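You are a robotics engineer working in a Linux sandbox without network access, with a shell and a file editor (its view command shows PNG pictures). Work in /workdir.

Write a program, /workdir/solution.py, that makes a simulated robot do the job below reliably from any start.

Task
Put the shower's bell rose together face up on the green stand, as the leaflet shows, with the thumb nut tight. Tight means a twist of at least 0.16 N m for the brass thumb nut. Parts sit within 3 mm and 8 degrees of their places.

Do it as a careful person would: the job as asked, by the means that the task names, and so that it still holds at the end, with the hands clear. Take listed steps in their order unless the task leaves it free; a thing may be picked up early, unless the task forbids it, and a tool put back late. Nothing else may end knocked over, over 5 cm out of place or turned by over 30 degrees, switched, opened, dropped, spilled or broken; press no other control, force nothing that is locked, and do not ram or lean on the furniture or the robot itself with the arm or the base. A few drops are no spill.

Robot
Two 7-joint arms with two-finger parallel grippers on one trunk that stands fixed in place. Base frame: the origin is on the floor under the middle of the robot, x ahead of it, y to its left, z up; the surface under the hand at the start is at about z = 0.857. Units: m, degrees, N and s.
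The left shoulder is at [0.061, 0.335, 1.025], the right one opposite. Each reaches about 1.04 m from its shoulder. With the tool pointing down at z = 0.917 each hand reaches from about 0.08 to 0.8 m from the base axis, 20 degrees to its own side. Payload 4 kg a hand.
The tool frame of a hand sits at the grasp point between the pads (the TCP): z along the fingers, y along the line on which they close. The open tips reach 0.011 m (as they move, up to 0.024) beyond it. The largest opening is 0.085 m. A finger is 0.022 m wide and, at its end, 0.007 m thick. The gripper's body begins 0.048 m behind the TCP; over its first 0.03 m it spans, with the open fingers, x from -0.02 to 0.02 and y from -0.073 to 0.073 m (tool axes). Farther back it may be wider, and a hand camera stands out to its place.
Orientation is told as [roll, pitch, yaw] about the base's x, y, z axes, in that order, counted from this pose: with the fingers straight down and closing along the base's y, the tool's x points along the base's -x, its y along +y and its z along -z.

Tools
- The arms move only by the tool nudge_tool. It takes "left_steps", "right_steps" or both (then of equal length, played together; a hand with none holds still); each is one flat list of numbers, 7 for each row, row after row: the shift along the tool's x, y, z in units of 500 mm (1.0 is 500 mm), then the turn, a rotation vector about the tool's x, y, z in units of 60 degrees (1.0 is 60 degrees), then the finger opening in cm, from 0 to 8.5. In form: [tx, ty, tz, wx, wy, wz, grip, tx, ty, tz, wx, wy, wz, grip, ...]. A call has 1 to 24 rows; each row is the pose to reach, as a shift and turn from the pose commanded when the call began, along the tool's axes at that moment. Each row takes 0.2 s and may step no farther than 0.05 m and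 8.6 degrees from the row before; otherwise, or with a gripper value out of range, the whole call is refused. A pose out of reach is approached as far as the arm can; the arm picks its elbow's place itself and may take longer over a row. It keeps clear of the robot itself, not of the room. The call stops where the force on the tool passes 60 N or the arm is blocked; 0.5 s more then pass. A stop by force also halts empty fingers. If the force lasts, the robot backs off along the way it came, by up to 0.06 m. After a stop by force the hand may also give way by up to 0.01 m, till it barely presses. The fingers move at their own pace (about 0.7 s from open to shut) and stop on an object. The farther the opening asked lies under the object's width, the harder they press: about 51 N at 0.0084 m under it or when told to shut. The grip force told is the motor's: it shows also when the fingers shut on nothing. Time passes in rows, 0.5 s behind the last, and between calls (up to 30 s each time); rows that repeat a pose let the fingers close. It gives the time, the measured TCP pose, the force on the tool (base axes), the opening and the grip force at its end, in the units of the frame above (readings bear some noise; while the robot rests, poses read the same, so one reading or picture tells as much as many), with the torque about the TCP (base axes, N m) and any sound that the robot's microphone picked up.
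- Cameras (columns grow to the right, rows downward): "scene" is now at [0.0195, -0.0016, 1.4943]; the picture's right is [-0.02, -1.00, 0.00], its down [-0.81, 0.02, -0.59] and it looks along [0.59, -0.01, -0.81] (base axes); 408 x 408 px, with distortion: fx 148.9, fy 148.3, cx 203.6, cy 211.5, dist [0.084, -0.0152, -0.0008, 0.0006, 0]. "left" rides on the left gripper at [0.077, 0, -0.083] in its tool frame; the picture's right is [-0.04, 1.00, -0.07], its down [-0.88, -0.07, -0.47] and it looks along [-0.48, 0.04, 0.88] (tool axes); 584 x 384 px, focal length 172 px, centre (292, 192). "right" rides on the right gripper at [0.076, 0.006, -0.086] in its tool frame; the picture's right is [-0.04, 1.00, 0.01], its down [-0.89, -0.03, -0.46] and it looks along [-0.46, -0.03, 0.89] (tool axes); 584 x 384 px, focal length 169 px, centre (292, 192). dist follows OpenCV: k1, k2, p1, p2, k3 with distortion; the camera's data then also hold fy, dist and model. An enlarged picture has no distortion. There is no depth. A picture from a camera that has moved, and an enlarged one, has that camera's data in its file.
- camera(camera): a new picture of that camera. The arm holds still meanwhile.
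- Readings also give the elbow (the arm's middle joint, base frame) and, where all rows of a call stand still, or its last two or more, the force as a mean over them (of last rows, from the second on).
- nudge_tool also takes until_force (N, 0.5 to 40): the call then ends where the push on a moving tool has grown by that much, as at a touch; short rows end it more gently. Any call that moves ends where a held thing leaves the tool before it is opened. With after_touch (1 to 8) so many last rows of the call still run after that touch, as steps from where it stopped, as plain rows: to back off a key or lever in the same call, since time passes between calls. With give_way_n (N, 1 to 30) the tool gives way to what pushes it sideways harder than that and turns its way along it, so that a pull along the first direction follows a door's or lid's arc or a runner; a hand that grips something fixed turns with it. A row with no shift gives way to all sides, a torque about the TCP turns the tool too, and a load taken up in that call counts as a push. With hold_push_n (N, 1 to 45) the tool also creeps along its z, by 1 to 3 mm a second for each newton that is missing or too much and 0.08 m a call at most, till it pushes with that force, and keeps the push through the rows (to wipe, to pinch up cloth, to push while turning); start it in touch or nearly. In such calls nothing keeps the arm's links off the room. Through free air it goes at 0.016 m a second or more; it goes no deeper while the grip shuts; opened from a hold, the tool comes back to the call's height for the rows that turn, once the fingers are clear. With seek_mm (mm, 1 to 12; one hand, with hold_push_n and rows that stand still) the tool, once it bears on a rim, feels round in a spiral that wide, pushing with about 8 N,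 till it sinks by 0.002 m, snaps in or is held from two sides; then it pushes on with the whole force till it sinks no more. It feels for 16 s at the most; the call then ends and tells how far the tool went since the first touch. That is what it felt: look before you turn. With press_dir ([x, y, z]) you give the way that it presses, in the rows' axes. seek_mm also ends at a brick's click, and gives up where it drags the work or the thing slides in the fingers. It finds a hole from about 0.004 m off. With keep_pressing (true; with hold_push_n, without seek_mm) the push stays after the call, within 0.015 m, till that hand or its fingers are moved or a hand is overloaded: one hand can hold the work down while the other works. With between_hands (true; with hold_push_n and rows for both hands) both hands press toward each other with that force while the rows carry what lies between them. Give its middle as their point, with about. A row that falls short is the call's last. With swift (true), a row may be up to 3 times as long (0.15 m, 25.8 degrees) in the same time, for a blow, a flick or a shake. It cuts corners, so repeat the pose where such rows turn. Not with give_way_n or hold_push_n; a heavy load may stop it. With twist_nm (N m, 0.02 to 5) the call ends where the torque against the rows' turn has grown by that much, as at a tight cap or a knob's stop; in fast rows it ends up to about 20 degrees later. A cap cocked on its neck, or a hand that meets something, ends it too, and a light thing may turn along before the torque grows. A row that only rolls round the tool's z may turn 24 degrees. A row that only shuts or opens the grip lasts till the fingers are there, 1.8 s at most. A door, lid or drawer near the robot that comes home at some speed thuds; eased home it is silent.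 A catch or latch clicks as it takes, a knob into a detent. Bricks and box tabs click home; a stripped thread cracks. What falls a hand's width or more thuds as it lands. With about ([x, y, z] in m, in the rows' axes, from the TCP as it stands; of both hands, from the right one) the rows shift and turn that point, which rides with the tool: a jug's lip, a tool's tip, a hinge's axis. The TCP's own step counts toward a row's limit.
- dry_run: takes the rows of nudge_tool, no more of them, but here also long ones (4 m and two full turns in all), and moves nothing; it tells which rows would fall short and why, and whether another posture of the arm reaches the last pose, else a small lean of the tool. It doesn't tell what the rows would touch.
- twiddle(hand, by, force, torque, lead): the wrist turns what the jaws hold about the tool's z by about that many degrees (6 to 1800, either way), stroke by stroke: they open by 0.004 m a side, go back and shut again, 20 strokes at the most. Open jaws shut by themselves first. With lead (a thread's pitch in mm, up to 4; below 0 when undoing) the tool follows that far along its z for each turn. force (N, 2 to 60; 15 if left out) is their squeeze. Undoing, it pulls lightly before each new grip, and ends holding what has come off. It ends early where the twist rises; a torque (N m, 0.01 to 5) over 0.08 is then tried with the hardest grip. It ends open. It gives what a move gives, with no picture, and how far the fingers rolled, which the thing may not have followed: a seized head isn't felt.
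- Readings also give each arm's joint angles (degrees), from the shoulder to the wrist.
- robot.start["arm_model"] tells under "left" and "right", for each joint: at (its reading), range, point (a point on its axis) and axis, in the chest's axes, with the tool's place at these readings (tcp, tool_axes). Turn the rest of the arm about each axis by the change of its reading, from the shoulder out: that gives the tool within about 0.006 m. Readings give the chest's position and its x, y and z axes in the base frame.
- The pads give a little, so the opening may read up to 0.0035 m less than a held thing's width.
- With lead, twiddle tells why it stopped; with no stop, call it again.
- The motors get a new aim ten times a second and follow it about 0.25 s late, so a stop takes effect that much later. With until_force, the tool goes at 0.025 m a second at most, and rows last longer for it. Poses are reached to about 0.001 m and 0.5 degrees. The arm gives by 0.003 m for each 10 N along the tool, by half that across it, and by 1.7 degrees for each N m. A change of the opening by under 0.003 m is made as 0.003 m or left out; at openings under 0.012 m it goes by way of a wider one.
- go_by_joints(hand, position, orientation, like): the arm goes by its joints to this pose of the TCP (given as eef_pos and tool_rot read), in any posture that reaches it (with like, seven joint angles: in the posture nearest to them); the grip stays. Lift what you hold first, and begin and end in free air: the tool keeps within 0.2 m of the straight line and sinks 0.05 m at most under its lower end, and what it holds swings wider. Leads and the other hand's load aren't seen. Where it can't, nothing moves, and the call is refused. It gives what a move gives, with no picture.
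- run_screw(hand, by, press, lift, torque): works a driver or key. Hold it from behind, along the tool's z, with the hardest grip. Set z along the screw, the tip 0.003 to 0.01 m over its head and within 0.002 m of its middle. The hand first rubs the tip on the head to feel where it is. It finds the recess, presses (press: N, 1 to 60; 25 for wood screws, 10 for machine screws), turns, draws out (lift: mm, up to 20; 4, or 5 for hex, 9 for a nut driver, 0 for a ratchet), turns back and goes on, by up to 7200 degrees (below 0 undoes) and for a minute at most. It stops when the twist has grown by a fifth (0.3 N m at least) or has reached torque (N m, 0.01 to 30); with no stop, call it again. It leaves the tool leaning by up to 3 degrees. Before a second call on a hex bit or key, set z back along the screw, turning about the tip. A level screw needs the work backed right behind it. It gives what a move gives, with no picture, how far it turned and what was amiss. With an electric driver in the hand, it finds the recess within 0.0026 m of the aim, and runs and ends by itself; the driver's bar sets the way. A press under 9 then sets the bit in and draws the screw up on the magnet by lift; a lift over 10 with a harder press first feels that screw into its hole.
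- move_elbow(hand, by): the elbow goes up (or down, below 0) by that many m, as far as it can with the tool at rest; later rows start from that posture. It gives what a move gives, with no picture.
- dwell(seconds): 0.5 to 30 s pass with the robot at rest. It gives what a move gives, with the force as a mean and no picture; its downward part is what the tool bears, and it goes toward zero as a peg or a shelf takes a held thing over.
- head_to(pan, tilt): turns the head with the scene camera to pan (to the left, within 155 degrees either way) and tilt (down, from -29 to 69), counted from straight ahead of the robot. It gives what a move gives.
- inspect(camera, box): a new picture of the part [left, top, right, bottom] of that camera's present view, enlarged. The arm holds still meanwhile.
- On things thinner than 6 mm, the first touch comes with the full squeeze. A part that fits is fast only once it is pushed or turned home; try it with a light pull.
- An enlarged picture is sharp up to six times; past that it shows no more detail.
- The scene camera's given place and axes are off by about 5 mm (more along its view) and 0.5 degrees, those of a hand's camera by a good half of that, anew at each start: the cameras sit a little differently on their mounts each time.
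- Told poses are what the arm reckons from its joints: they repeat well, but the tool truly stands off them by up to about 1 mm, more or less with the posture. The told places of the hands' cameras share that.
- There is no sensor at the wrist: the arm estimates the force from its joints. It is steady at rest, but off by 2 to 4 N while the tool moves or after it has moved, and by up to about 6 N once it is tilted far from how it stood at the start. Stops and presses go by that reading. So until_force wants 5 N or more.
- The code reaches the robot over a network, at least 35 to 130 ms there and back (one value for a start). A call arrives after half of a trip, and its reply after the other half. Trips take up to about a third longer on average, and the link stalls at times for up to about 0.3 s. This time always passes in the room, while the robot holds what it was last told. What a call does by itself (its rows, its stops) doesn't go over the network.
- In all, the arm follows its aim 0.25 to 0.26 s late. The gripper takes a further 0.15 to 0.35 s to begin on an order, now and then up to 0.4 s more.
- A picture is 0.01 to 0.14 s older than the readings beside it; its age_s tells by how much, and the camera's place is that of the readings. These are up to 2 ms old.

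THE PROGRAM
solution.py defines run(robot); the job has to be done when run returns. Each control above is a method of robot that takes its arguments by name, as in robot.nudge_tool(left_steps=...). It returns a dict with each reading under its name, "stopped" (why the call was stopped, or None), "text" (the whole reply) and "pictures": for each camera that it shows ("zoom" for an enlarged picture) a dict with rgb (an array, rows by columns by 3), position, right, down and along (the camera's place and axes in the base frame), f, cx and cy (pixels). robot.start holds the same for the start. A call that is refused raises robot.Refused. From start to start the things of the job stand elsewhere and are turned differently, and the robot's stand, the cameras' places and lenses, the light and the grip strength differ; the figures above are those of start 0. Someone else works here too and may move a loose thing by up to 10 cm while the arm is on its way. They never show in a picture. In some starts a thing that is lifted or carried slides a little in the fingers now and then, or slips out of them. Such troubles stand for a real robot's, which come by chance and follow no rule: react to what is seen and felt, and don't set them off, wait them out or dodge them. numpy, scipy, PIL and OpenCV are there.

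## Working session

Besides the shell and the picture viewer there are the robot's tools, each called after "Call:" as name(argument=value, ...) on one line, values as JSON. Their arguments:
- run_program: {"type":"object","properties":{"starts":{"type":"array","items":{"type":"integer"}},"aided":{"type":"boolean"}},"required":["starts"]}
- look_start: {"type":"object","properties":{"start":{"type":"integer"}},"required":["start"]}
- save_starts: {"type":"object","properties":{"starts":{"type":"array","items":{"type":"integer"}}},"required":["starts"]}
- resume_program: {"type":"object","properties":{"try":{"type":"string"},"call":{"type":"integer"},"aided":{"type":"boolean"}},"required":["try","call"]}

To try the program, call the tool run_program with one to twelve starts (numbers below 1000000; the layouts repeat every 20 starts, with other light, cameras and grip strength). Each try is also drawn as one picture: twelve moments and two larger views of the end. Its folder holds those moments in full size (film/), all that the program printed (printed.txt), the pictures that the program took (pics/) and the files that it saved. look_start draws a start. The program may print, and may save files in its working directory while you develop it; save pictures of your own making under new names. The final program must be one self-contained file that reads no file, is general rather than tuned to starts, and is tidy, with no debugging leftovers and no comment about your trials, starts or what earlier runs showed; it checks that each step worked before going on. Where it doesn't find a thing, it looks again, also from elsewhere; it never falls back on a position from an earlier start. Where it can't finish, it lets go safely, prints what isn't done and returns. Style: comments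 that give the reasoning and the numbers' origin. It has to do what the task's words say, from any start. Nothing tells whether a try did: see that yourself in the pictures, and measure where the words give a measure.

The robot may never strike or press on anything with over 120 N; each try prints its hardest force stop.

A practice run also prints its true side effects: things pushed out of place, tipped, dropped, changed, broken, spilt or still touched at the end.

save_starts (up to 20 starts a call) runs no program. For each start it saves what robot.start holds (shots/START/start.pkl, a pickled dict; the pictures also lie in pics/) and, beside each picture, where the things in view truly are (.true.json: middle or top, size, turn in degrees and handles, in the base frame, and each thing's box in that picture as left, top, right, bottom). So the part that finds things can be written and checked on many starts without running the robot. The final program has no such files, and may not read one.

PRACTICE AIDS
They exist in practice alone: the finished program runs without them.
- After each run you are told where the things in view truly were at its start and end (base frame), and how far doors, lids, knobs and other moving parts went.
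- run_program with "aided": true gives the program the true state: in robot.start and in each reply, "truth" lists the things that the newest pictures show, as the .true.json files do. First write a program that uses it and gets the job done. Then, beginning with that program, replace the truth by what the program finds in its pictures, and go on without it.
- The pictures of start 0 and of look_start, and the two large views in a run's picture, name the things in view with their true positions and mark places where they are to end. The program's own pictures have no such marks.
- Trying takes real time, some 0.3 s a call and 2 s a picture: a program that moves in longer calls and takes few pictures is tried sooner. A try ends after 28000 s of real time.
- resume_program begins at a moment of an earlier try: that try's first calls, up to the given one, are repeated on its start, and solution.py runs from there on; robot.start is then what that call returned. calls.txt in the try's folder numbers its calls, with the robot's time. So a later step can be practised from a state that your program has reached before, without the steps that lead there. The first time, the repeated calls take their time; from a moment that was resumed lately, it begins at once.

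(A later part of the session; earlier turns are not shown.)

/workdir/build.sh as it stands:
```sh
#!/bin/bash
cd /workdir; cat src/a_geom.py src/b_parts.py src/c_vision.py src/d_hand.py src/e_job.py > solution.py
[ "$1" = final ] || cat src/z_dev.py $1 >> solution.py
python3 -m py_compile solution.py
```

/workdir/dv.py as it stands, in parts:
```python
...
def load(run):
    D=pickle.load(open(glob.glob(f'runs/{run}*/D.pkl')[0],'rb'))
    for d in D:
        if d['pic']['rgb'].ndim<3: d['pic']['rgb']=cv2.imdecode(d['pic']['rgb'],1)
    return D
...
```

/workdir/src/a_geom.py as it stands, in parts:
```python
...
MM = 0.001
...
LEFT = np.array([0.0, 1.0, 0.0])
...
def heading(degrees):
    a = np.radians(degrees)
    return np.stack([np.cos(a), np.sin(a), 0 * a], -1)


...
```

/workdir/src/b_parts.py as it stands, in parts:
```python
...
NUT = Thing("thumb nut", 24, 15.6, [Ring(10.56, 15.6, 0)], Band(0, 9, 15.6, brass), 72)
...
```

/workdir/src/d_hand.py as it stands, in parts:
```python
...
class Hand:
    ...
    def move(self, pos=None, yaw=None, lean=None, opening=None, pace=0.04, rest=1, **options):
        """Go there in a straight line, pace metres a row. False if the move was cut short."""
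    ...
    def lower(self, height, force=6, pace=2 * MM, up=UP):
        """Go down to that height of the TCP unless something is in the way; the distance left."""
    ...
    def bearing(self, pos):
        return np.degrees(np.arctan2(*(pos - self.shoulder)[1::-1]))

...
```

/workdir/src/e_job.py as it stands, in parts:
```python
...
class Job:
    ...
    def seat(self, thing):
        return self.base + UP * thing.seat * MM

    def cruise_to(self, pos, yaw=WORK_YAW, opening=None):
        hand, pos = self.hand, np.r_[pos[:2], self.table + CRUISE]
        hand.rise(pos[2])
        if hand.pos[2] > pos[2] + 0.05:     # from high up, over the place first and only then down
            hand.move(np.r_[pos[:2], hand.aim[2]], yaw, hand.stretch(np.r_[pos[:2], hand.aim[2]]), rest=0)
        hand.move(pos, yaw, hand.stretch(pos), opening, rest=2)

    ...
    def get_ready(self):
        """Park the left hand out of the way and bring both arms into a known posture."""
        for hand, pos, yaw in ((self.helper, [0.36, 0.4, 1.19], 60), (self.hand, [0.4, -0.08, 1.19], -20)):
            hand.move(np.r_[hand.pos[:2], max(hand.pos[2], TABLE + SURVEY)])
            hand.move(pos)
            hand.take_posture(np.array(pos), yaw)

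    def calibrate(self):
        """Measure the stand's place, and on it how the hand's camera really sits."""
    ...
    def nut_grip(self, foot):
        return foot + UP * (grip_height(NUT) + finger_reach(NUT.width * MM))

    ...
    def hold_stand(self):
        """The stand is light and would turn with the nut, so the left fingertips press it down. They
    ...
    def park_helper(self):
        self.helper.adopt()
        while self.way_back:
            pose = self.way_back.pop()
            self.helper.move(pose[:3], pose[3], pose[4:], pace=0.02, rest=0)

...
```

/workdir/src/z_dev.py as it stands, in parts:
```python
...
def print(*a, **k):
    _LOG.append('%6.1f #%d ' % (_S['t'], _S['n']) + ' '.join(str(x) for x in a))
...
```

```bash
cd /workdir; sed -n 1,310p src/e_job.py
```

```text
# ---------------------------------------------------------------- the job

TABLE = 0.86            # m; only for the first look, then a touch on the stand gives the real height
# Over the table:
BOARD = 6 * MM          # the face of the parts board
STAND_FACE = 20 * MM
SOCKET_TOP = 32 * MM
CRUISE = 140 * MM       # the TCP; the fingertips then pass 15 mm over the stud of the mounted bell
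SURVEY = 310 * MM       # the TCP; the fingertips then pass over the leaflet, which is 270 mm tall
MEETING = 270 * MM      # where the hands meet; the level left wrist then passes over the boxes
# Over the bell's foot:
RIM = 60 * MM
STUD = 80 * MM

WORK_YAW = -90          # the hand's camera is then on the side away from the leaflet
WALL_RADIUS = 23.5 * MM     # from the gasket's middle to the TCP when it is held by its wall
TORQUE = 0.25           # N m; half as much again as the 0.16 asked for, since it is only estimated


def grip_height(thing):
    """The fingertips' height over the foot. Flat parts are taken low, the bell by its rim and the nut
    so that they miss the plate's nubs. The gasket has to be inside the bell's rim before it is let go."""
    return {BELL.name: 48, GASKET.name: 3, NUT.name: 6}.get(thing.name, 1.5) * MM


class Job:
    def __init__(self, robot):
        self.hand, self.helper = Hand(robot, "right"), Hand(robot, "left")
        self.table = TABLE
        self.base = None        # the floor of the socket, where the bell's foot goes
        self.stack = [STAND]    # what is put together so far
        self.tight = False
        self.places = {}        # name -> where a loose part's foot is thought to be
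        self.homes = {}         # name -> the place and yaw of its first grasp: there it can be put down
        self.fallen = set()     # the names of the parts that have slipped out of the fingers
        self.lookout = None     # from here the hand sees the whole work
        self.tidy_view = None   # what it saw there before anything was taken up
        self.holder = None      # where the bell stood on the board
        self.held = None        # the pose of the part in the fingers, in tool axes
        self.way_back = []      # the left hand's poses on its way from where it is parked

    # ---- finding

    def seat(self, thing):
        return self.base + UP * thing.seat * MM

    def cruise_to(self, pos, yaw=WORK_YAW, opening=None):
        hand, pos = self.hand, np.r_[pos[:2], self.table + CRUISE]
        hand.rise(pos[2])
        if hand.pos[2] > pos[2] + 0.05:     # from high up, over the place first and only then down
            hand.move(np.r_[pos[:2], hand.aim[2]], yaw, hand.stretch(np.r_[pos[:2], hand.aim[2]]), rest=0)
        hand.move(pos, yaw, hand.stretch(pos), opening, rest=2)

    def look_at(self, thing, foot, margin=15 * MM, axis=UP):
        return self.hand.look(foot + axis * thing.height * MM, thing.width * MM + 2 * margin)

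    def spot(self, thing, place):
        """The thing's pose if it shows near that place from where the hand is, else None."""
        return recognise([self.look_at(thing, place)], thing, place, 15 * MM)

    def examine(self, thing, place):
        """As spot, but from close by and from two sides, which makes height and tilt sure."""
        views = []
        for offset in ([-45, 45, 0], [0, 0, 0]):
            self.cruise_to(place + attitude(WORK_YAW) @ offset * MM, opening=WIDE)
            views.append(self.look_at(thing, place))
        return recognise(views, thing, place, 15 * MM)

    def examine_on_side(self, thing, place):
        """A thing on its side shows its face only to a slanting view, so look from all round."""
        views = []
        for yaw in self.hand.bearing(place) - np.arange(40, 330, 70):
            pos = place + attitude(yaw)[:, 0] * 50 * MM
            if (pos + attitude(yaw) @ self.hand.mount)[1] > self.base[1] - 0.1:     # farther right stands the leaflet
                self.cruise_to(pos, yaw)
                views.append(self.hand.look(place + UP * thing.width / 2 * MM, (thing.width + thing.height + 30) * MM))
        return recognise_on_side(views, thing, place, (thing.width / 2 + 5) * MM)

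    def overview(self):
        """The stand and the board, which lies to its left, each time seen from the same place."""
        self.hand.rise(self.lookout[2])
        self.hand.move(self.lookout, -10, UPRIGHT, WIDE, rest=2)
        return self.hand.look(self.lookout - [0.05, 0, SURVEY], 0.55)

    def guesses(self, thing, expected):
        """Places worth going to: the expected one, then what wider views from several sides show."""
        hand, levels = self.hand, [expected[2]]
        if thing not in self.stack:     # a part that fell may lie on the board or table, the stand or the bell
            levels = [self.table + BOARD / 2, self.table + STAND_FACE, self.seat(thing)[2] + 2 * MM]

        def scan(middle, radius):
            view, height = hand.look(np.r_[middle[:2], levels[0]], 2 * radius), hand.aim[2]
            hits = [hit for z in levels for hit in search(view, thing, np.r_[middle[:2], z], radius)]
            for _, place in sorted(hits, key=lambda hit: -hit[0])[:5]:
                pose = self.spot(thing, place)
                if pose:        # the leaflet shows the same shapes, but not to a camera straight above
                    hand.rise(height)
                    over = np.r_[(pose.foot - hand.axes[:, 0] * 60 * MM)[:2], height]
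                    hand.move(over, lean=hand.stretch(over), rest=2)
                    pose = self.spot(thing, pose.foot)
                if pose:
                    yield pose.foot

        if thing.name in self.fallen:
            middle = np.r_[expected[:2], self.table + BOARD + thing.height / 2 * MM]
            places = newcomers(self.tidy_view, self.overview(), middle, thing.width * MM)
            for place in sorted(places, key=lambda place: apart(place, expected)):
                if place[1] > self.base[1] - 0.07:      # farther right the hand would meet the leaflet
                    yield np.r_[place[:2], levels[0]]
        if self.base is not None:
            yield expected
            self.cruise_to(expected - attitude(WORK_YAW)[:, 0] * 60 * MM)
            yield from scan(expected, 0.14)         # things are moved by 0.1 m at most
        for x, y, yaw in ((0.4, -0.08, -20), (0.33, 0.05, -170), (0.36, -0.25, -170), (0.36, -0.25, -20)):
            hand.rise(self.table + SURVEY)
            hand.move(np.array([x, y, self.table + SURVEY]), yaw, UPRIGHT, WIDE, rest=2)
            yield from scan(hand.pos + hand.axes[:, 0] * 0.03, 0.45)

    def find(self, thing, expected):
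        for place in self.guesses(thing, expected):
            pose = self.examine(thing, place)
            if not pose and thing.name in self.fallen:
                pose = self.examine_on_side(thing, place)
            if pose:
                self.fallen.discard(thing.name)
                return pose
        raise GiveUp(f"I cannot find the {thing.name}")

    def get_ready(self):
        """Park the left hand out of the way and bring both arms into a known posture."""
        for hand, pos, yaw in ((self.helper, [0.36, 0.4, 1.19], 60), (self.hand, [0.4, -0.08, 1.19], -20)):
            hand.move(np.r_[hand.pos[:2], max(hand.pos[2], TABLE + SURVEY)])
            hand.move(pos)
            hand.take_posture(np.array(pos), yaw)

    def calibrate(self):
        """Measure the stand's place, and on it how the hand's camera really sits."""
        hand = self.hand
        for _ in range(4):
            top, views = self.find(STAND, UP * (TABLE + SOCKET_TOP)).foot, []
            for yaw, back, height in ((-110, 0, 0.15), (-40, 0.04, 0.15), (-40, 0.04, 0.075), (-40, -0.01, 0.075),
                                      (-220, 0.04, 0.075), (-220, -0.01, 0.075), (-220, 0.04, 0.15)):
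                hand.move(top + UP * height - attitude(yaw)[:, 0] * back, yaw, rest=3)
                views.append(hand.look(top, 0.07))
            pose, error = fit_camera(views, top)
            if pose.quality < 0.7:
                continue
            # The fingertips, 27 mm apart, both land on the socket's top: that gives the camera's
            # shift along the fingers, which is allowed 14 mm either way.
            touch = pose.foot + UP * finger_reach(27 * MM)
            hand.move(touch + UP * 30 * MM, WORK_YAW, opening=27 * MM)
            hand.move_exactly(touch + UP * 14 * MM)
            touched = hand.lower(touch[2] - 14 * MM, pace=MM) > 1.5 * MM
            error[2] = touch[2] - hand.pos[2]
            top, hand.error = pose.foot - UP * error[2], error
            self.cruise_to(top - attitude(WORK_YAW)[:, 0] * 37 * MM, opening=WIDE)
            again = self.spot(STAND, top)
            if touched and again and apart(again.foot, top) < 2 * MM:
                self.base, self.table = top - UP * STAND.seat * MM, top[2] - SOCKET_TOP
                return
            hand.error = np.zeros(6)
        raise GiveUp("I cannot measure the stand")

    def note_places(self):
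        """One wide picture tells where to begin looking for each part."""
        self.lookout = np.r_[self.base[:2] + [0.04, 0.15], self.table + SURVEY]
        self.tidy_view = self.overview()
        self.hand.move(np.array([0.4, -0.02, self.table + 0.3]), -20, opening=WIDE, rest=2)
        view = self.hand.look(np.array([0.38, 0, self.table]), 0.42)
        middle = np.r_[self.base[:2] + [0, 0.25], self.table + BOARD]
        self.places = {thing.name: search(view, thing, middle, 0.24)[0][1] for thing in PARTS}

    # ---- taking up and letting go

    def choose_grasp(self, thing, foot, axis, opening, lean, shunned):
        """The yaw and the TCP's offset that leave the fingers most room, away from the shunned yaws."""
        hand = self.hand
        room = (lambda points: 1.0) if thing is BELL else free_ground(hand.look(foot, 0.16), thing, foot, self.holder)
        beside_bell = BELL in self.stack and foot[2] < self.base[2] + RIM - 15 * MM
        options = []
        for yaw in np.arange(-330, -25, 5) + 5 * round(hand.bearing(foot) / 5):        # the wrist's range
            x, y = attitude(yaw).T[:2]
            for sides in ([-1], [1]) if thing is GASKET else ([-1, 1],):
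                shift = sides[0] * WALL_RADIUS if thing is GASKET else 0
                # A finger is 22 mm wide, and 11 mm thick at the height of the parts' tops.
                outward = np.linspace(thing.width / 2 * MM + 3 * MM, abs(shift) + opening / 2 + 11 * MM, 7)
                clear = min(9 * MM, np.min(room(np.array([foot + x * a + y * b * side for side in sides for b in outward
                                                          for a in np.linspace(-11, 11, 7) * MM]))))
                if beside_bell:     # the knuckles and the camera, as discs of 22 mm radius, must miss the bell too
                    bulges = [y * b for b in np.linspace(-45, 45, 7)] + [x * 77 + y * b for b in (-25, 0, 25)]
                    clear = min([clear] + [apart(foot + y * shift + b * MM, self.base) - 52 * MM for b in bulges])
                # Both fingers should meet the thing at the same height, though it or the hand leans.
                uneven = tip_drop(attitude(yaw, lean), opening) - finger_reach(opening) + abs(y @ axis) * opening / 2
                tried = sum(abs((yaw - other + 90) % 180 - 90) < 25 for other in shunned)
                options.append(((clear - 2 * uneven) / MM - 5 * tried - abs(yaw - WORK_YAW) / 100, yaw, unit(y - axis * (y @ axis)) * shift))
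        return max(options, key=lambda option: option[0])[1:]

    def pick(self, thing, pose, shunned):
        """Take the thing up and measure how it lies in the fingers."""
        hand, foot = self.hand, pose.foot
        axis = pose.axis if angle_between(pose.axis, UP) > 3 else UP        # less is the fit's scatter
        if self.holder is None:
            self.holder = foot
        # The soft gasket is taken by its wall, so that it stays round; its curve adds 2 mm to the wall's 4.4.
        width = (6.4 if thing is GASKET else thing.width) * MM
        opening = width + (11 if thing in (BELL, GASKET) else 8) * MM
        tips = grip_height(thing)
        lean = hand.stretch(foot + heading(hand.bearing(foot)) * (thing is GASKET) * WALL_RADIUS + UP * (tips + 65 * MM))
        yaw, shift = self.choose_grasp(thing, foot, axis, opening, lean, shunned)
        axes = attitude(yaw, lean)
        offset = shift + axis * tips + np.r_[-axes[:2, 2] * finger_reach(width), tip_drop(axes, width)]

        self.cruise_to(foot + offset, yaw, opening)
        hand.lower((foot + offset)[2] + 40 * MM, force=12, pace=5 * MM)
        pose = track(self.look_at(thing, foot, axis=axis), thing, foot, 5 * MM, axis, "xyzab")
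        if not pose:
            raise Mishap("it is no longer where it was")
        grip = pose.foot + offset
        hand.move_exactly(grip + UP * (thing.height * MM - tips + 9 * MM), lean=lean)
        shunned.append(yaw)     # should this grasp fail, the next one is from another side
        if hand.lower(grip[2]) > 2.5 * MM:
            raise Mishap("something is in the fingers' way")
        hand.close_on(width)
        self.homes.setdefault(thing.name, (pose.foot, yaw))
        self.held = Pose(hand.axes.T @ (pose.foot - hand.pos), hand.axes.T @ axis, 1.0)
        hand.move(hand.aim[:3] + UP * 25 * MM, pace=0.01)
        self.measure_held(thing)

    def measure_held(self, thing):
        """See how the thing lies in the fingers now. True if it has stayed as it was."""
        hand, before = self.hand, self.held
        if hand.gap < 2 * MM:
            raise Mishap("it slipped out of the fingers")
        foot, axis = self.held_foot(), hand.axes @ before.axis
        view = self.look_at(thing, foot, 10 * MM, axis)
        pose = track(view, thing, foot, 10 * MM, axis, "xyzab")
        if not pose:
            raise Mishap("it lies badly in the fingers")
        if angle_between(pose.axis, axis) < 2:      # within the fit's scatter: keep the tilt, for a surer place
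            pose = fit([view], thing, pose.foot, axis)
        self.held = Pose(hand.axes.T @ (pose.foot - hand.pos), hand.axes.T @ pose.axis, pose.quality)
        return np.linalg.norm(self.held.foot - before.foot) < 0.6 * MM and angle_between(pose.axis, axis) < 2

    def held_foot(self):
        return self.hand.pos + self.hand.axes @ self.held.foot

    def present(self, foot, yaw=WORK_YAW):
        """The hand's position, yaw and lean that hold the thing upright with its foot there."""
        lean = swing(attitude(yaw) @ self.held.axis, UP)
        return foot - attitude(yaw, lean) @ self.held.foot, yaw, lean

    def release(self, thing):
        hand = self.hand
        hand.move(opening=hand.gap + (12 if thing is BELL else 5.5) * MM, rest=3)
        hand.move(hand.aim[:3] + UP * 14 * MM, pace=2.5 * MM)
        if thing is GASKET:     # a corner of the inner finger can lodge in the rubber and lift it again
            foot = self.held_foot()
            pose = track(self.look_at(thing, foot), thing, foot, 10 * MM, free="xyzab")
            if pose and pose.foot[2] > foot[2] - 7 * MM:
                hand.move(opening=0, rest=2)
                raise Mishap("it clings to a finger")
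        self.held = None

    def pry_off_gasket(self):
        """Open and tip the hand towards the ring's far side: the ground under it levers it off the finger."""
        hand, foot = self.hand, self.held_foot()
        tips = hand.pos + hand.axes[:, 2] * finger_reach(0)
        lean = np.cross(UP, unit((foot - tips) * [1, 1, 0])) * np.radians(15)
        axes = attitude(hand.aim[3], lean)
        hand.move(opening=16 * MM, rest=3)
        hand.move(np.r_[(tips - axes[:, 2] * finger_reach(0))[:2], foot[2] + 2 * MM + tip_drop(axes, hand.gap)],
                  lean=lean, rest=2)
        self.held = None
        hand.move(hand.aim[:3] + UP * 20 * MM, pace=5 * MM, rest=0)

    def let_go(self, thing):
        """Empty the hand: a part that is still held goes back to its place on the board."""
        hand = self.hand
        try:
            if self.held and hand.move(rest=3) and hand.gap > 2 * MM:
                home, yaw = self.homes[thing.name]
                if apart(self.held_foot(), home) > 20 * MM:
                    hand.move(hand.aim[:3] + UP * max(0, self.base[2] + STUD + 20 * MM - self.held_foot()[2]), pace=0.01)
                    hand.move(np.r_[(hand.aim[:2] + home[:2]) / 2, hand.aim[2]], pace=0.03, rest=0)
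                hand.move(*self.present(home + UP * 25 * MM, yaw), pace=0.02)
                hand.lower(hand.pos[2] - 25 * MM)
                self.places[thing.name] = home
                self.pry_off_gasket() if thing is GASKET else self.release(thing)
        except Mishap:
            pass
        if self.held:
            self.fallen.add(thing.name)
            self.places[thing.name] = np.r_[self.held_foot()[:2], self.table + BOARD]
            self.held = None
        hand.rise(self.table + CRUISE)

    # ---- righting a part that has fallen

    def pick_from_side(self, thing, pose, shunned):
        """Take up a thing that lies on its side, so that the other hand can get at its face."""
        hand, width, bearing = self.hand, thing.width * MM, self.hand.bearing(pose.foot)
        direction, slope = np.degrees([np.arctan2(pose.axis[1], pose.axis[0]), np.arcsin(pose.axis[2])])
        # Best is the camera on the foot's side. Over the face it has to lean out of the other hand's way.
        options = [(bearing - (bearing - direction + half) % 360, tilt) for half, tilt in ((0, -12), (180, 15))]
        yaw, tilt = min(options, key=lambda option: 9 * (abs(option[0] - bearing + 180) > 155)
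                        + sum(abs(option[0] - other) < 25 for other in shunned))
        lean = np.cross(heading(direction), UP) * np.radians(max(0, slope + tilt))
        axes = attitude(yaw, lean)
```

```bash
cd /workdir; sed -n 311,610p src/e_job.py; cat src/x_mess.py src/x_drop.py; cat ed.py
```

```text
        # The pads end 4 mm past its face and 5 mm under its middle. If the other hand's finger, 22 mm
        # wide, cannot pass between them, they leave it half of the height.
        covered = thing.height + 4 if thing.width > 28 else thing.height / 2
        grip = (pose.foot + (pose.axis * covered - turn(lean) @ heading(direction) * 11) * MM
                - axes[:, 2] * (finger_reach(width) - 5 * MM))
        self.cruise_to(grip, yaw, width + 12 * MM)
        hand.move(lean=lean)
        hand.lower(grip[2] + width / 2 + 8 * MM, force=12, pace=5 * MM)
        hand.move_exactly(np.r_[grip[:2], hand.aim[2]])
        shunned.append(yaw)
        if hand.lower(grip[2]) > 4 * MM:
            raise Mishap("something is in the fingers' way")
        hand.close_on(width)
        self.held = Pose(hand.axes.T @ (pose.foot - hand.pos), hand.axes.T @ pose.axis, 1.0)

    def free_place(self):
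        """The roomiest place amid those where the parts lay: that is sure to be on the board."""
        first = [self.homes[thing.name][0] if thing.name in self.homes else self.places[thing.name] for thing in PARTS]
        # The holder's radius is 21 mm; the bell on the stand counts wider, as the knuckles have to miss it.
        taken = [(self.holder, 21), (self.base, 80)] + [(self.places[thing.name], thing.width / 2)
                                                        for thing in PARTS if thing.name not in self.homes]
        best = max((np.mean(three, 0) for three in combinations_with_replacement(first, 3)),
                   key=lambda place: min(apart(place, other) - radius * MM for other, radius in taken))
        return np.r_[best[:2], self.table + BOARD]

    def turn_face_up(self, thing, pose, shunned):
        """Take the thing up as it lies and hold its face out to the left hand, which puts it on the board."""
        hand, helper, width = self.hand, self.helper, thing.width * MM
        overturned = pose.axis[2] < -0.7
        if overturned:
            self.pick(OVERTURNED[thing.name], flip(thing, pose), shunned)
            self.held = flip(thing, self.held)
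        else:
            self.pick_from_side(thing, pose, shunned)
        hand.move(np.r_[hand.aim[:2], self.table + CRUISE + 0.05], pace=0.015, rest=0)
        hand.rise(self.table + MEETING)
        hand.move([0.42, 0, self.table + MEETING], -270 if self.held.axis[0] < -0.7 else -90, UPRIGHT, rest=2)
        if overturned:      # higher, so that the level wrist, 0.1 m thick, passes over the leaflet
            hand.move(hand.aim[:3] + UP * 0.09, lean=swing(-UP, LEFT), rest=2)

        # The right fingers close along x, so the left ones close from above and below.
        axis, reach = hand.axes @ self.held.axis, grip_height(thing) + 2 * MM + finger_reach(width)
        grip = self.held_foot() + axis * reach
        self.way_back = [helper.aim.copy()]
        helper.move(grip + axis * 0.1, 180, swing(-UP, -axis), width + 14 * MM, pace=0.03)
        self.way_back.append(helper.aim.copy())
        if not helper.move_exactly(grip + axis * 25 * MM):
            raise Mishap("the left hand cannot reach it")
        helper.lower(grip @ axis, pace=MM, up=axis)
        helper.close_on(width)
        hand.move(opening=width + 14 * MM, rest=3)
        self.held = None
        hand.move(hand.aim[:3] - LEFT * 0.08, pace=0.01, rest=0)
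        hand.move([0.4, -0.33, self.table + SURVEY], lean=UPRIGHT)

        place = self.places[thing.name] = self.free_place()
        self.fallen.add(thing.name)         # until the left hand has put it down
        helper.move(np.r_[place[:2], self.table + SURVEY], lean=UPRIGHT, pace=0.02)
        self.way_back[-1] = helper.aim.copy()
        helper.move(place + UP * (reach + 30 * MM), pace=0.02)
        helper.lower(place[2] + reach - 8 * MM)
        helper.move(opening=width + 10 * MM, rest=3)
        self.fallen.discard(thing.name)
        self.park_helper()

    # ---- putting in place

    def carry(self, over):
        """Bring the held thing's foot to that height beside the work, and measure the work's place anew."""
        hand = self.hand
        top = DISC if self.stack[-1] is GASKET else self.stack[-1]      # black hardly shows on the dark rim
        foot = self.held_foot()
        near = self.base + (foot - self.base) * min(1, 0.1 / max(apart(foot, self.base), MM))
        hand.move(*self.present(np.r_[near[:2], over]), pace=0.03, rest=0)      # high enough 0.1 m before the stud
        place = self.seat(top)
        for back in (37, 20, 50):
            hand.move(*self.present(np.r_[place[:2], over] - attitude(WORK_YAW)[:, 0] * back * MM), pace=0.03, rest=2)
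            view = self.look_at(BELL, place + UP * (top.height - BELL.height) * MM)
            pose = track(view, top, place, 12 * MM, free="xy")
            if pose:
                break
            moved = self.spot(top, search(hand.look(place, 0.3), top, place, 0.12)[0][1])
            place = np.r_[moved.foot[:2], place[2]] if moved else place
        else:
            raise WorkMoved("I lost sight of the stand", top)
        # Parts have 0.5 mm of play round the stud. So the bell's own rings count while they show,
        # and after that the top part only tells whether the whole has been moved.
        base = np.r_[pose.foot[:2], self.base[2]]
        bell = fit([view], BELL, base, free="xy")
        if top is not STAND and bell.quality > 0.6:
            self.base = bell.foot
        elif top is STAND or apart(base, self.base) > 1.3 * MM:
            self.base = base

    def aim(self, thing, foot):
        """Hold the thing's foot at that point, following it if it slides in the fingers."""
        for _ in range(4):
            self.hand.move_exactly(*self.present(foot))
            if self.measure_held(thing):
                break

    def insert_bell(self):
        """The hexagonal foot is hidden under the bell, so its turn is found by feel: it has about
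        3 degrees of play either way, and fits once in every 60."""
        hand, top = self.hand, self.seat(STAND)
        for yaw in WORK_YAW + np.arange(-32, 33, 4):
            hand.move_exactly(*self.present(top + UP * 1.5 * MM, yaw))
            if hand.lower(self.present(self.base - UP * MM, yaw)[0][2], force=7) < 3 * MM:
                self.measure_held(BELL)
                return self.held_foot()[2] < self.base[2] + 3 * MM
        return False

    def thread_on(self, thing):
        """Lower the thing round the stud until it is seated or the fingertips are 1.2 mm over the
        bell's rim; the stud guides it for the rest of the way. True if the stud's tip did not stop it."""
        hand = self.hand
        hand.lower(max(self.base[2] + RIM + 1.2 * MM + tip_drop(hand.axes, hand.gap),
                       self.present(self.seat(thing) - UP * MM)[0][2]))
        # The nut meets its thread 2.5 mm under the tip.
        return self.base[2] + STUD - self.held_foot()[2] > (1.3 if thing is NUT else 8) * MM

    def put(self, thing):
        hand = self.hand
        entry = UP * (STAND.seat * MM if thing is BELL else STUD)
        for miss in np.array([[0, 0, 0], [0, 0, 0], [1, 0, 0], [-1, 0, 0], [0, 1, 0], [0, -1, 0]]) * MM:
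            self.carry((self.base + entry)[2] + 20 * MM)
            hand.move(*self.present(self.base + entry + UP * 20 * MM), pace=0.02, rest=0)
            # The gasket clears the stud widely and has to be exact only at the rim.
            self.aim(thing, self.base + miss + (UP * RIM if thing is GASKET else entry) + UP * 7 * MM)
            if self.insert_bell() if thing is BELL else self.thread_on(thing):
                self.places[thing.name] = self.seat(thing)
                return self.run_down() if thing is NUT else self.release(thing)
        raise Mishap("it does not go into its place")

    def centre_gasket(self, axis):
        """Push a leaning gasket off the rim by closing the fingers to its width along its slope.
        Seated, it stands only 3 mm over the rim, so the fingertips pass over it once it has dropped."""
        hand, width = self.hand, (GASKET.width - 2) * MM
        pos = self.base + UP * (RIM + 4.2 * MM + finger_reach(width))
        self.cruise_to(pos, (np.degrees(np.arctan2(axis[1], axis[0])) + 120) % 180 - 210, width + 16 * MM)
        hand.move_exactly(pos + UP * 8 * MM)
        if hand.lower(pos[2]) < 2 * MM:
            hand.move(opening=width, rest=2)
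            hand.move(opening=width + 6 * MM, rest=2)

    def settle(self, thing):
        """True once the thing is seen in its seat, within the 3 mm and 8 degrees that the job allows."""
        pose = self.examine(thing, self.seat(thing))
        for _ in range(3):
            # A gasket that is caught on the rim leans by only 4 to 6 degrees, yet would hold the plate up.
            if thing is GASKET and pose and angle_between(pose.axis, UP) > 2:
                self.centre_gasket(pose.axis)
                pose = self.examine(thing, self.seat(thing))
        # Only round the stud can a part get down to its seat, so the height vouches for the place.
        return bool(pose) and abs(pose.foot[2] - self.seat(thing)[2]) < 2.8 * MM and angle_between(pose.axis, UP) < 7

    # ---- the nut

    def nut_grip(self, foot):
        return foot + UP * (grip_height(NUT) + finger_reach(NUT.width * MM))

    def surround_nut(self, foot, yaw):
        """Bring the open fingers down round the nut where it sits on the stud."""
        grip = self.nut_grip(foot)
        self.cruise_to(grip, yaw, 50 * MM)
        self.hand.move_exactly(grip + UP * 16 * MM, lean=UPRIGHT)
        if self.hand.lower(grip[2]) > 2.5 * MM:
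            raise Mishap("something is in the fingers' way")

    def run_down(self):
        """Turn the nut lightly until it meets the plate. That takes six turns of 1 mm; half a turn at
        a time keeps the wrist off its end and the hand on the axis."""
        hand, end = self.hand, self.nut_grip(self.seat(NUT))
        self.held, height = None, hand.pos[2]
        for _ in range(14):
            down = hand.twiddle(180, 0.06)
            height = max(end[2], height - 0.5 * MM)
            hand.move(np.r_[end[:2], height], hand.bearing(end) - 90, UPRIGHT, 36 * MM)
            if down:
                break

    def restart_nut(self, foot):
        """A nut that has stopped short is backed off, which rights it, and run down again."""
        self.surround_nut(foot, self.hand.bearing(foot) - 270)
        self.hand.twiddle(-180, TORQUE)
        self.run_down()

    def hold_stand(self):
        """The stand is light and would turn with the nut, so the left fingertips press it down. They
        come in at 45 degrees, which keeps the hands apart, and land 36 mm from the axis: outside the
        socket (23 mm) and inside the stand's narrow sides (45 mm), however it is turned."""
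        helper = self.helper
        bearing = helper.bearing(self.base)
        yaw, lean = bearing + 90, helper.outward(self.base, 45)         # its camera on the robot's side
        axes = attitude(yaw, lean)
        pos = self.base - heading(bearing) * 34 * MM - axes[:, 2] * finger_reach(0)
        pos[2] = self.table + STAND_FACE + tip_drop(axes, 0)
        self.way_back = [helper.aim.copy()]
        for back, up in ((0.1, 0.1), (0.03, 0.02)):
            if not helper.move(pos - axes[:, 2] * back + UP * up, yaw, lean, opening=0, pace=0.03, rest=0):
                return
            self.way_back.append(helper.aim.copy())
        if helper.move_exactly(pos + UP * 8 * MM) and helper.lower(pos[2] - 6 * MM, pace=MM) < 10 * MM:
            helper.move(rest=12, hold_push_n=22, keep_pressing=True, press_dir=(axes.T @ -UP).tolist())

    def park_helper(self):
        self.helper.adopt()
        while self.way_back:
            pose = self.way_back.pop()
            self.helper.move(pose[:3], pose[3], pose[4:], pace=0.02, rest=0)

    def tighten(self):
        """Tighten the nut while the other hand holds the stand. True if the torque was reached."""
        hand = self.hand
        self.base[:2] = self.find(NUT, self.seat(NUT)).foot[:2]
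        # Short strokes keep the hand's flat side, without the camera, towards the other hand.
        yaw = self.helper.bearing(self.base) - 160
        self.surround_nut(self.seat(NUT), yaw)
        self.hold_stand()
        stops = 0
        for _ in range(12):
            stops = stops + 1 if hand.twiddle(40, TORQUE) else 0
            hand.move(self.nut_grip(self.seat(NUT)), yaw, UPRIGHT, 36 * MM)
            if stops == 2:      # an estimated torque counts once it repeats
                break
        return stops == 2

    # ---- the whole

    def mount(self, thing):
        shunned = []
        for _ in range(8):
            pose = self.find(thing, self.places[thing.name])
            foot = self.places[thing.name] = pose.foot
            at_seat_height = thing.name in self.homes and abs(foot[2] - self.seat(thing)[2]) < 3 * MM
            try:
                if angle_between(pose.axis, UP) > 50:
                    self.turn_face_up(thing, pose, shunned)
                elif thing is NUT and apart(foot, self.base) < NUT.width / 2 * MM:
                    self.restart_nut(foot)      # lifting it would lift the whole rose
                elif at_seat_height and apart(foot, self.base) > (PLATE.width / 2 if thing is NUT else 8) * MM:
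                    self.base[:2] = foot[:2]    # the stand was moved with the thing on it
                else:
                    self.pick(thing, pose, shunned)
                    self.put(thing)
            except Mishap as what:
                print(f"The {thing.name}: {what}.")
                self.park_helper()
                self.let_go(thing)
                if isinstance(what, WorkMoved):
                    self.base[:2] = self.find(what.top, self.seat(what.top)).foot[:2]
            if apart(self.places[thing.name], self.base) < 20 * MM and self.settle(thing):
                self.stack.append(thing)
                return
        raise GiveUp(f"the {thing.name} is not in its place after eight tries")

    def assemble(self):
        self.get_ready()
        self.calibrate()
        self.note_places()
        for thing in PARTS:
            self.mount(thing)
        for _ in range(3):
            try:
                self.tight = self.tighten()
            except Mishap as what:
                print(f"The {NUT.name}: {what}.")
            self.park_helper()
            if self.tight:
                break
        if not (self.tight and self.settle(NUT)):
            raise GiveUp("the thumb nut does not get tight in its place")

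    def stand_clear(self):
        """Put down whatever is held and take both hands away from the work."""
        self.park_helper()
        if self.held:
            self.let_go(PARTS[len(self.stack) - 1])
        self.hand.rise(self.table + CRUISE + 0.08)


def run(robot):
    job = Job(robot)
    try:
        job.assemble()
        print("Done: all seven parts were seen in their seats, and the thumb nut is tight.")
    except (GiveUp, Mishap, robot.Refused) as reason:
        left = [f"mounting the {thing.name}" for thing in PARTS if thing not in job.stack] + ["tightening the nut"]
        print(f"Stopped: {reason}. Not done: {', '.join(left)}.")
    try:
        job.stand_clear()
    except (Mishap, robot.Refused) as reason:
        print(f"The hands may not be clear: {reason}.")

# ---- practice only: lay parts down overturned or on edge before mounting them
_mount = Job.mount
def _on_edge(self, thing, pose, rng):
    global grip_height
    hand, helper, w = self.hand, self.helper, thing.width * MM
    old = grip_height; grip_height = lambda t: (t.height / 2 + 0.5) * MM
    self.pick(thing, pose, []); grip_height = old
    hand.rise(self.table + 0.25); hand.move([0.42, 0.1, self.table + 0.25], -180, UPRIGHT); hand.move(lean=swing(-UP, LEFT), rest=2)
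    grip = self.held_foot() + LEFT * (11 - thing.height / 2 + 1) * MM + UP * (finger_reach(w) - 5 * MM)
    self.way_back = [helper.aim.copy()]
    helper.move(grip + LEFT * 0.05, 270, UPRIGHT, w + 14 * MM); helper.move_exactly(grip + LEFT * 0.02); helper.lower(grip[1], pace=MM, up=LEFT)
    helper.close_on(w); hand.move(opening=w + 10 * MM, rest=3); self.held = None
    hand.move(hand.aim[:3] - LEFT * 0.06); hand.move(hand.aim[:3] - LEFT * 0.15 + UP * 0.06, -90, lean=UPRIGHT); hand.move([0.4, -0.33, self.table + SURVEY])
    place = self.places[thing.name] = self.free_place()
    helper.move(np.r_[place[:2], helper.aim[2]], helper.bearing(place) + rng.uniform(30, 330)); self.way_back.append(helper.aim.copy())
    helper.move(place + UP * 0.06); helper.lower(place[2] + 0.02); helper.move(opening=w + 8 * MM, rest=3); self.park_helper()
def _m(self, thing):
    rng = _S.setdefault('rng', np.random.default_rng(int(self.hand.lens['f'] * 1000)))
    if thing.name in OVERTURNED:
        pose = self.find(thing, self.places[thing.name])
        try:
            if thing in (LIMITER, SCREEN, NUT) and rng.random() < 0.5:
                _on_edge(self, thing, pose, rng); print('MESS edge', thing.name)
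            else:
                old = OVERTURNED[thing.name]; OVERTURNED[thing.name] = thing
                try: self.turn_face_up(thing, flip(thing, pose), [])
                finally: OVERTURNED[thing.name] = old
                print('MESS flip', thing.name)
            self.fallen.add(thing.name)
        except Mishap as e:
            print('MESS failed', e); self.park_helper(); self.let_go(thing)
    _mount(self, thing)
Job.mount = _m

# ---- practice only: lose parts on the way, to exercise the recovery
_carry = Job.carry
def _dropping(self, over):
    thing = PARTS[len(self.stack) - 1]
    rng = _S.setdefault('rng', np.random.default_rng(int(self.hand.lens['f'] * 1000)))
    if thing.name not in _S['first'] and thing is not BELL:
        _S['first'][thing.name] = 1
        if rng.random() < 0.6:
            hand, foot = self.hand, self.held_foot()
            near = self.base + (foot - self.base) * min(1, 0.06 / max(apart(foot, self.base), MM))
            k = rng.uniform(0.1, 1)
            hand.move(*self.present(foot + k * (np.r_[near[:2], over] - foot), hand.aim[3]), pace=0.03, rest=0)
            hand.move(hand.aim[:3] + unit(self.base - foot) * [1, 1, 0] * 0.012, opening=hand.gap + 8 * MM, pace=0.004, rest=0)
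            hand.move(opening=0)
            raise Mishap('TEST DROP k=%.2f' % k)
    return _carry(self, over)
Job.carry = _dropping
def sub(f,a,b):
    f='src/'+f+'.py'; s=open(f).read(); assert s.count(a)==1,(f,a,s.count(a)); open(f,'w').write(s.replace(a,b))
def between(f,a,b,new):
    f='src/'+f+'.py'; s=open(f).read(); i=s.index(a); j=s.index(b,i+1); open(f,'w').write(s[:i]+new+s[j:])
```

```bash
cd /workdir; ls shots | head -30; cat t9.py | head -60; ls runs | tail -5
```

```text
0
1
10
11
12
13
14
15
16
17
18
19
2
3
4
5
6
7
8
9
from dv import *
import re
ims={}
for p in sorted(glob.glob('runs/03[0-4]*/D.pkl')+glob.glob('runs/02[6-9]*/D.pkl')):
    s=int(re.search(r'start(\d+)',p).group(1))
    if s%20 in ims: continue
    D=pickle.load(open(p,'rb'))
    if not D or 'calibrate' not in D[0]['tag'] or not D[0]['truth']: continue
    d=D[0]
    if d['pic']['rgb'].ndim<3: d['pic']['rgb']=cv2.imdecode(d['pic']['rgb'],1)
    st=next((tr(e['truth'],'stand') for e in D if tr(e['truth'],'stand') is not None))-UP*0.032
    L=[t for e in D for t in e['truth'] if 'leaflet' in t['name']]
    if L: print(s,np.array(L[0]['centre'])-st,L[0]['size'],L[0]['yaw'])
    rgb,seen=V(d).plan(st+[0,-0.05,0],110,0.0015); rgb=np.ascontiguousarray(rgb)
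    for y in (-90,-130): rgb[::3,int(110+(y+50)/1.5)]=(255,0,0)
    cv2.putText(rgb,str(s),(185,15),0,0.5,(0,0,255)); ims[s%20]=rgb
save('pics/m.png',[ims[k] for k in sorted(ims)],7)
036_start62
037_start61
037_start63
037_start64
037_start65
```

```bash
cd /workdir; cat > t10.py <<'EOF'
import json,glob,numpy as np
for s in range(20):
    T={}
    for f in glob.glob(f'shots/{s}/pics/*.true.json'):
        d=json.load(open(f))
        for t in (d if isinstance(d,list) else d.get('things',d)):
            T[t['name']]=t
    st=[t for n,t in T.items() if n.endswith('stand')][0]
    lf=[t for n,t in T.items() if 'leaflet' in n]
    if s==0: print(list(T), lf)
    for l in lf:
        print(s, np.round(st['centre'][:2],3), np.round((np.array(l['centre'])-st['centre'])*1000), l.get('size'), l.get('yaw'), l.get('tilt'))
EOF
python3 t10.py
```

```text
['green holding stand', 'chrome bell', 'green flow limiter', 'yellow grit screen', 'white spreader disc', 'black rubber gasket', 'grey nozzle plate', 'brass thumb nut', 'blue parts board', 'comb', 'empty bulb box', 'nail brush', 'mini shower gel bottle flip top', 'empty soap pack'] []
10 [ 0.434 -0.217] [   6. -347.  116.] [0.42, 0.193, 0.265] -86.0 0
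```

```bash
cd /workdir; timeout 500 python3 t9.py; cat dv.py | head -40
```

```text
41 [ 0.009 -0.308  0.133] [0.42, 0.193, 0.265] -86.0
53 [ 0.011 -0.363  0.132] [0.42, 0.193, 0.265] -94.0
54 [ 0.019 -0.301  0.133] [0.42, 0.193, 0.265] -91.0
56 [ 0.016 -0.297  0.133] [0.42, 0.193, 0.265] -96.0
60 [ 0.023 -0.341  0.133] [0.42, 0.193, 0.265] -83.0
69 [ 0.02  -0.302  0.133] [0.42, 0.193, 0.265] -90.0
import pickle,glob,sys,cv2,time,numpy as np
for f in ('a_geom','b_parts','c_vision'): exec(open(f'src/{f}.py').read())
np.set_printoptions(precision=4,suppress=True,linewidth=160)
def V(d,err=np.zeros(6)): return View(d['pic'],d['R'],d.get('err',err))
def save(name,ims,cols,scale=1):
    h=max(i.shape[0] for i in ims); w=max(i.shape[1] for i in ims); rows=-(-len(ims)//cols)
    M=np.zeros((rows*h,cols*w,3),np.uint8)
    for k,i in enumerate(ims):
        i=np.clip(i,0,255).astype(np.uint8); i=i if i.ndim==3 else np.dstack([i]*3)
        M[k//cols*h:k//cols*h+i.shape[0],k%cols*w:k%cols*w+i.shape[1]]=i
    if scale!=1: M=cv2.resize(M,None,fx=scale,fy=scale,interpolation=cv2.INTER_AREA if scale<1 else cv2.INTER_LINEAR)
    cv2.imwrite(name,M[...,::-1])
def tr(T,n):
    t=next((t for t in T if t['name'].endswith(n)),None)
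    return None if t is None else np.r_[t['centre'][:2],t['foot_top_z'][0]]+(UP*0.032 if n=='stand' else 0)
ALL=[STAND,BELL,LIMITER,SCREEN,DISC,GASKET,PLATE,NUT]
def load(run):
    D=pickle.load(open(glob.glob(f'runs/{run}*/D.pkl')[0],'rb'))
    for d in D:
        if d['pic']['rgb'].ndim<3: d['pic']['rgb']=cv2.imdecode(d['pic']['rgb'],1)
    return D
def crop(d,k=1.0,gamma=1.0,size=384,rings=None):
    v=V(d); im=255*(v.rgb/255)**gamma; c=v.project(np.array(d['point'])); h=min(192,d['size']/v.grain(np.array(d['point']))/2*k)
    s=size/2/h; M=np.array([[s,0,size/2-s*c[0]],[0,s,size/2-s*c[1]]]); im=cv2.warpAffine(im,M,(size,size),flags=cv2.INTER_CUBIC)
    for (T,foot,axis) in rings or []:
        for r in T.rings:
            out=heading(np.arange(0,360,10.))[:,:2]@np.array(across(axis))
            for p in v.project(foot+(axis*r.height+out*r.radius)*MM): cv2.circle(im,tuple(np.rint(M@np.r_[p,1]).astype(int).tolist()),1,(255,0,0),-1)
    return im
def show(run,idx,cols=4,**k):
    D=load(run); save('pics/m.png',[crop(D[i],**k) for i in idx],cols)
```

View /workdir/pics/m.png

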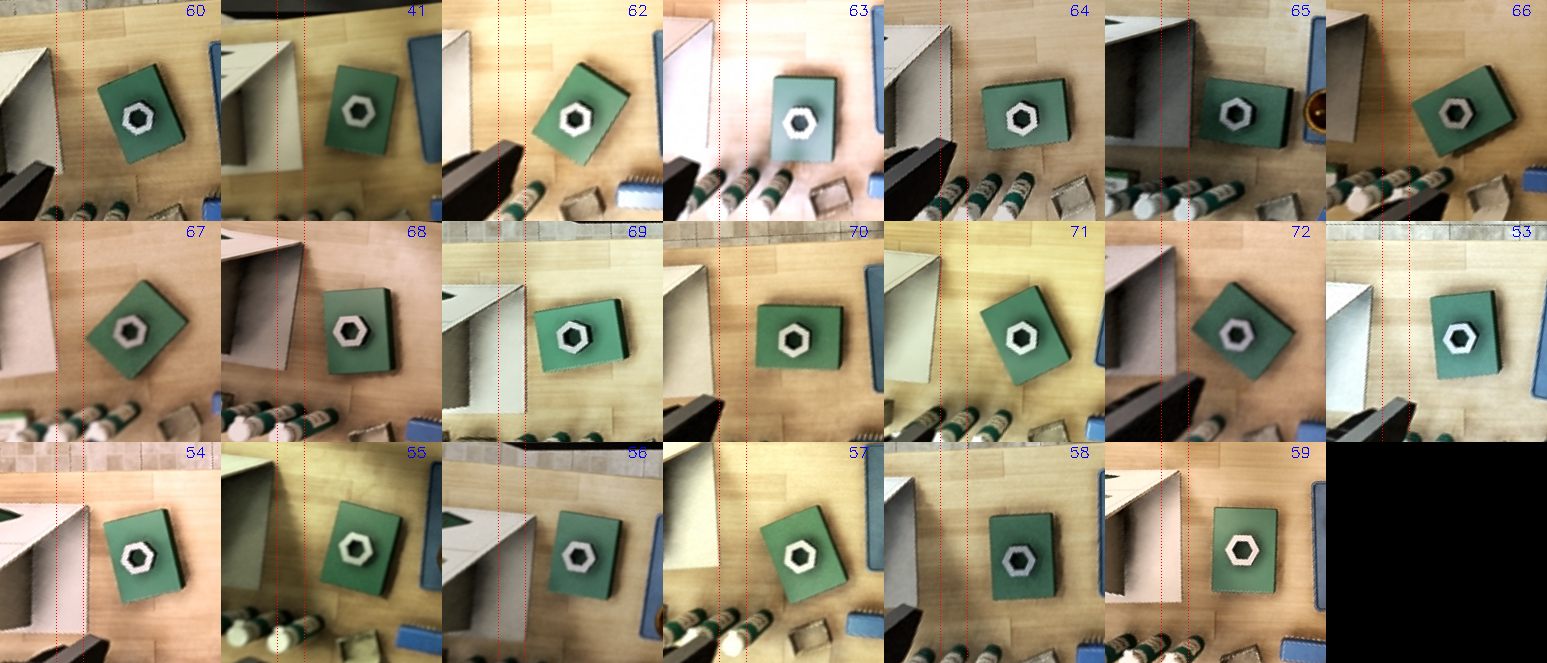

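```bash
cd /workdir; cp -r src src_v5; cat > src/x_clear.py <<'EOF'

# ---- practice only: clearances
def _asm(self):
    hand, helper = self.hand, self.helper
    self.get_ready(); self.calibrate()
    grip = self.nut_grip(self.seat(NUT))
    b = helper.bearing(self.base)
    print('base', self.base, 'bearing', b)
    for yaw in (-180, -210, -235, -262):
        self.cruise_to(grip + LEFT * 0.04, yaw, 36 * MM); hand.move(grip + LEFT * 0.04)
        hand.lower(grip[1] - 0.06, up=LEFT)
        print('The leaflet yaw', yaw, 'room', round((grip - hand.pos)[1] / MM))
        hand.move(grip + LEFT * 0.04)
    for yaw in (b - 160, b - 200, b + 20, b, b - 20):
        self.cruise_to(grip + LEFT * 0.03, yaw, 36 * MM); hand.move(grip)
        self.hold_stand()
        print('helper', helper.pos - self.base)
        d = heading(b)
        hand.lower(grip @ d - 0.05, up=d)
        print('The helper yaw', round(yaw - b), 'room', round((grip - hand.pos) @ d / MM))
        hand.move(grip)
        self.park_helper()
Job.assemble = _asm
EOF
./build.sh src/x_clear.py
```

```text
(no output)
```

Call:
run_program(starts=[56], aided=true)

```text
start 56: the program ran to its end; ended at 341 s after 163 calls; force stops 0; side effects: none; picture: runs/038_start56/film.png
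truly, at the start (base frame, m): green holding stand middle [0.369, -0.239, 0.871], turned 171.0 degrees; chrome bell middle [0.449, -0.096, 0.901], turned 21.0 degrees; green flow limiter middle [0.37, -0.09, 0.866], turned 1.0 degrees; yellow grit screen middle [0.382, 0.05, 0.865], turned 36.0 degrees; white spreader disc middle [0.378, 0.114, 0.868], turned -95.0 degrees; black rubber gasket middle [0.478, 0.093, 0.864], turned -26.0 degrees; grey nozzle plate middle [0.476, 0.0, 0.865], turned 100.0 degrees; brass thumb nut middle [0.349, -0.014, 0.869], turned 147.0 degrees; blue parts board middle [0.423, -0.001, 0.861], turned -99.0 degrees; mini shower gel bottle flip top middle [0.544, -0.31, 0.929], turned to -0.0 degrees (shut 0.0, open 150.0); mini shower gel bottle flip top middle [0.537, -0.359, 0.929], turned to -0.0 degrees (shut 0.0, open 150.0); comb middle [0.589, 0.018, 0.858], turned 89.0 degrees; mini shower gel bottle flip top middle [0.534, -0.408, 0.929], turned to -0.0 degrees (shut 0.0, open 150.0); mini shower gel bottle middle [0.545, -0.31, 0.889], turned -95.0 degrees; empty bulb box middle [0.682, 0.134, 0.933], turned -104.0 degrees; mini shower gel bottle middle [0.538, -0.359, 0.889], turned -95.0 degrees
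truly, at the end (base frame, m): green holding stand middle [0.369, -0.24, 0.871], turned 171.0 degrees; chrome bell middle [0.449, -0.096, 0.901], turned 21.0 degrees; green flow limiter middle [0.37, -0.09, 0.866], turned 1.0 degrees; yellow grit screen middle [0.382, 0.05, 0.865], turned 36.0 degrees; white spreader disc middle [0.378, 0.114, 0.868], turned -95.0 degrees; black rubber gasket middle [0.478, 0.093, 0.864], turned -26.0 degrees; grey nozzle plate middle [0.476, 0.0, 0.865], turned 100.0 degrees; brass thumb nut middle [0.349, -0.014, 0.869], turned 147.0 degrees; mini shower gel bottle flip top middle [0.544, -0.31, 0.929], turned to -0.0 degrees (shut 0.0, open 150.0); mini shower gel bottle flip top middle [0.537, -0.359, 0.929], turned to -0.0 degrees (shut 0.0, open 150.0); mini shower gel bottle middle [0.545, -0.31, 0.889], turned -95.0 degrees; mini shower gel bottle flip top middle [0.534, -0.408, 0.929], turned to -0.0 degrees (shut 0.0, open 150.0); mini shower gel bottle middle [0.538, -0.359, 0.889], turned -95.0 degrees; nail brush middle [0.56, -0.139, 0.87], turned 80.0 degrees; empty soap pack middle [0.581, -0.24, 0.876], turned -75.0 degrees; mini shower gel bottle middle [0.535, -0.409, 0.889], turned -95.0 degrees
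truly, parts that move: mini shower gel bottle flip top turns from 0 (shut) to 150 (open) degrees: -0 at the start, -0 to -0 on the way, -0 at the end; mini shower gel bottle flip top turns from 0 (shut) to 150 (open) degrees: -0 at the start, -0 to -0 on the way, -0 at the end; mini shower gel bottle flip top turns from 0 (shut) to 150 (open) degrees: -0 at the start, -0 to -0 on the way, -0 at the end; left top bench drawer slides from 0 (shut) to 400 (open) mm: 0 at the start, 0 to 0 on the way, 0 at the end
  81.4 #49 The leaflet yaw -180 room 58
  98.1 #56 The leaflet yaw -210 room 60
 114.8 #63 The leaflet yaw -235 room 60
 131.5 #70 The leaflet yaw -262 room 60
 160.0 #82 The helper yaw -160 room 50
 201.8 #101 The helper yaw -200 room 50
 247.8 #121 The helper yaw 20 room 50
 287.3 #139 The helper yaw 0 room 51
 326.9 #157 The helper yaw -20 room 51
 339.0 #162 Done.
```

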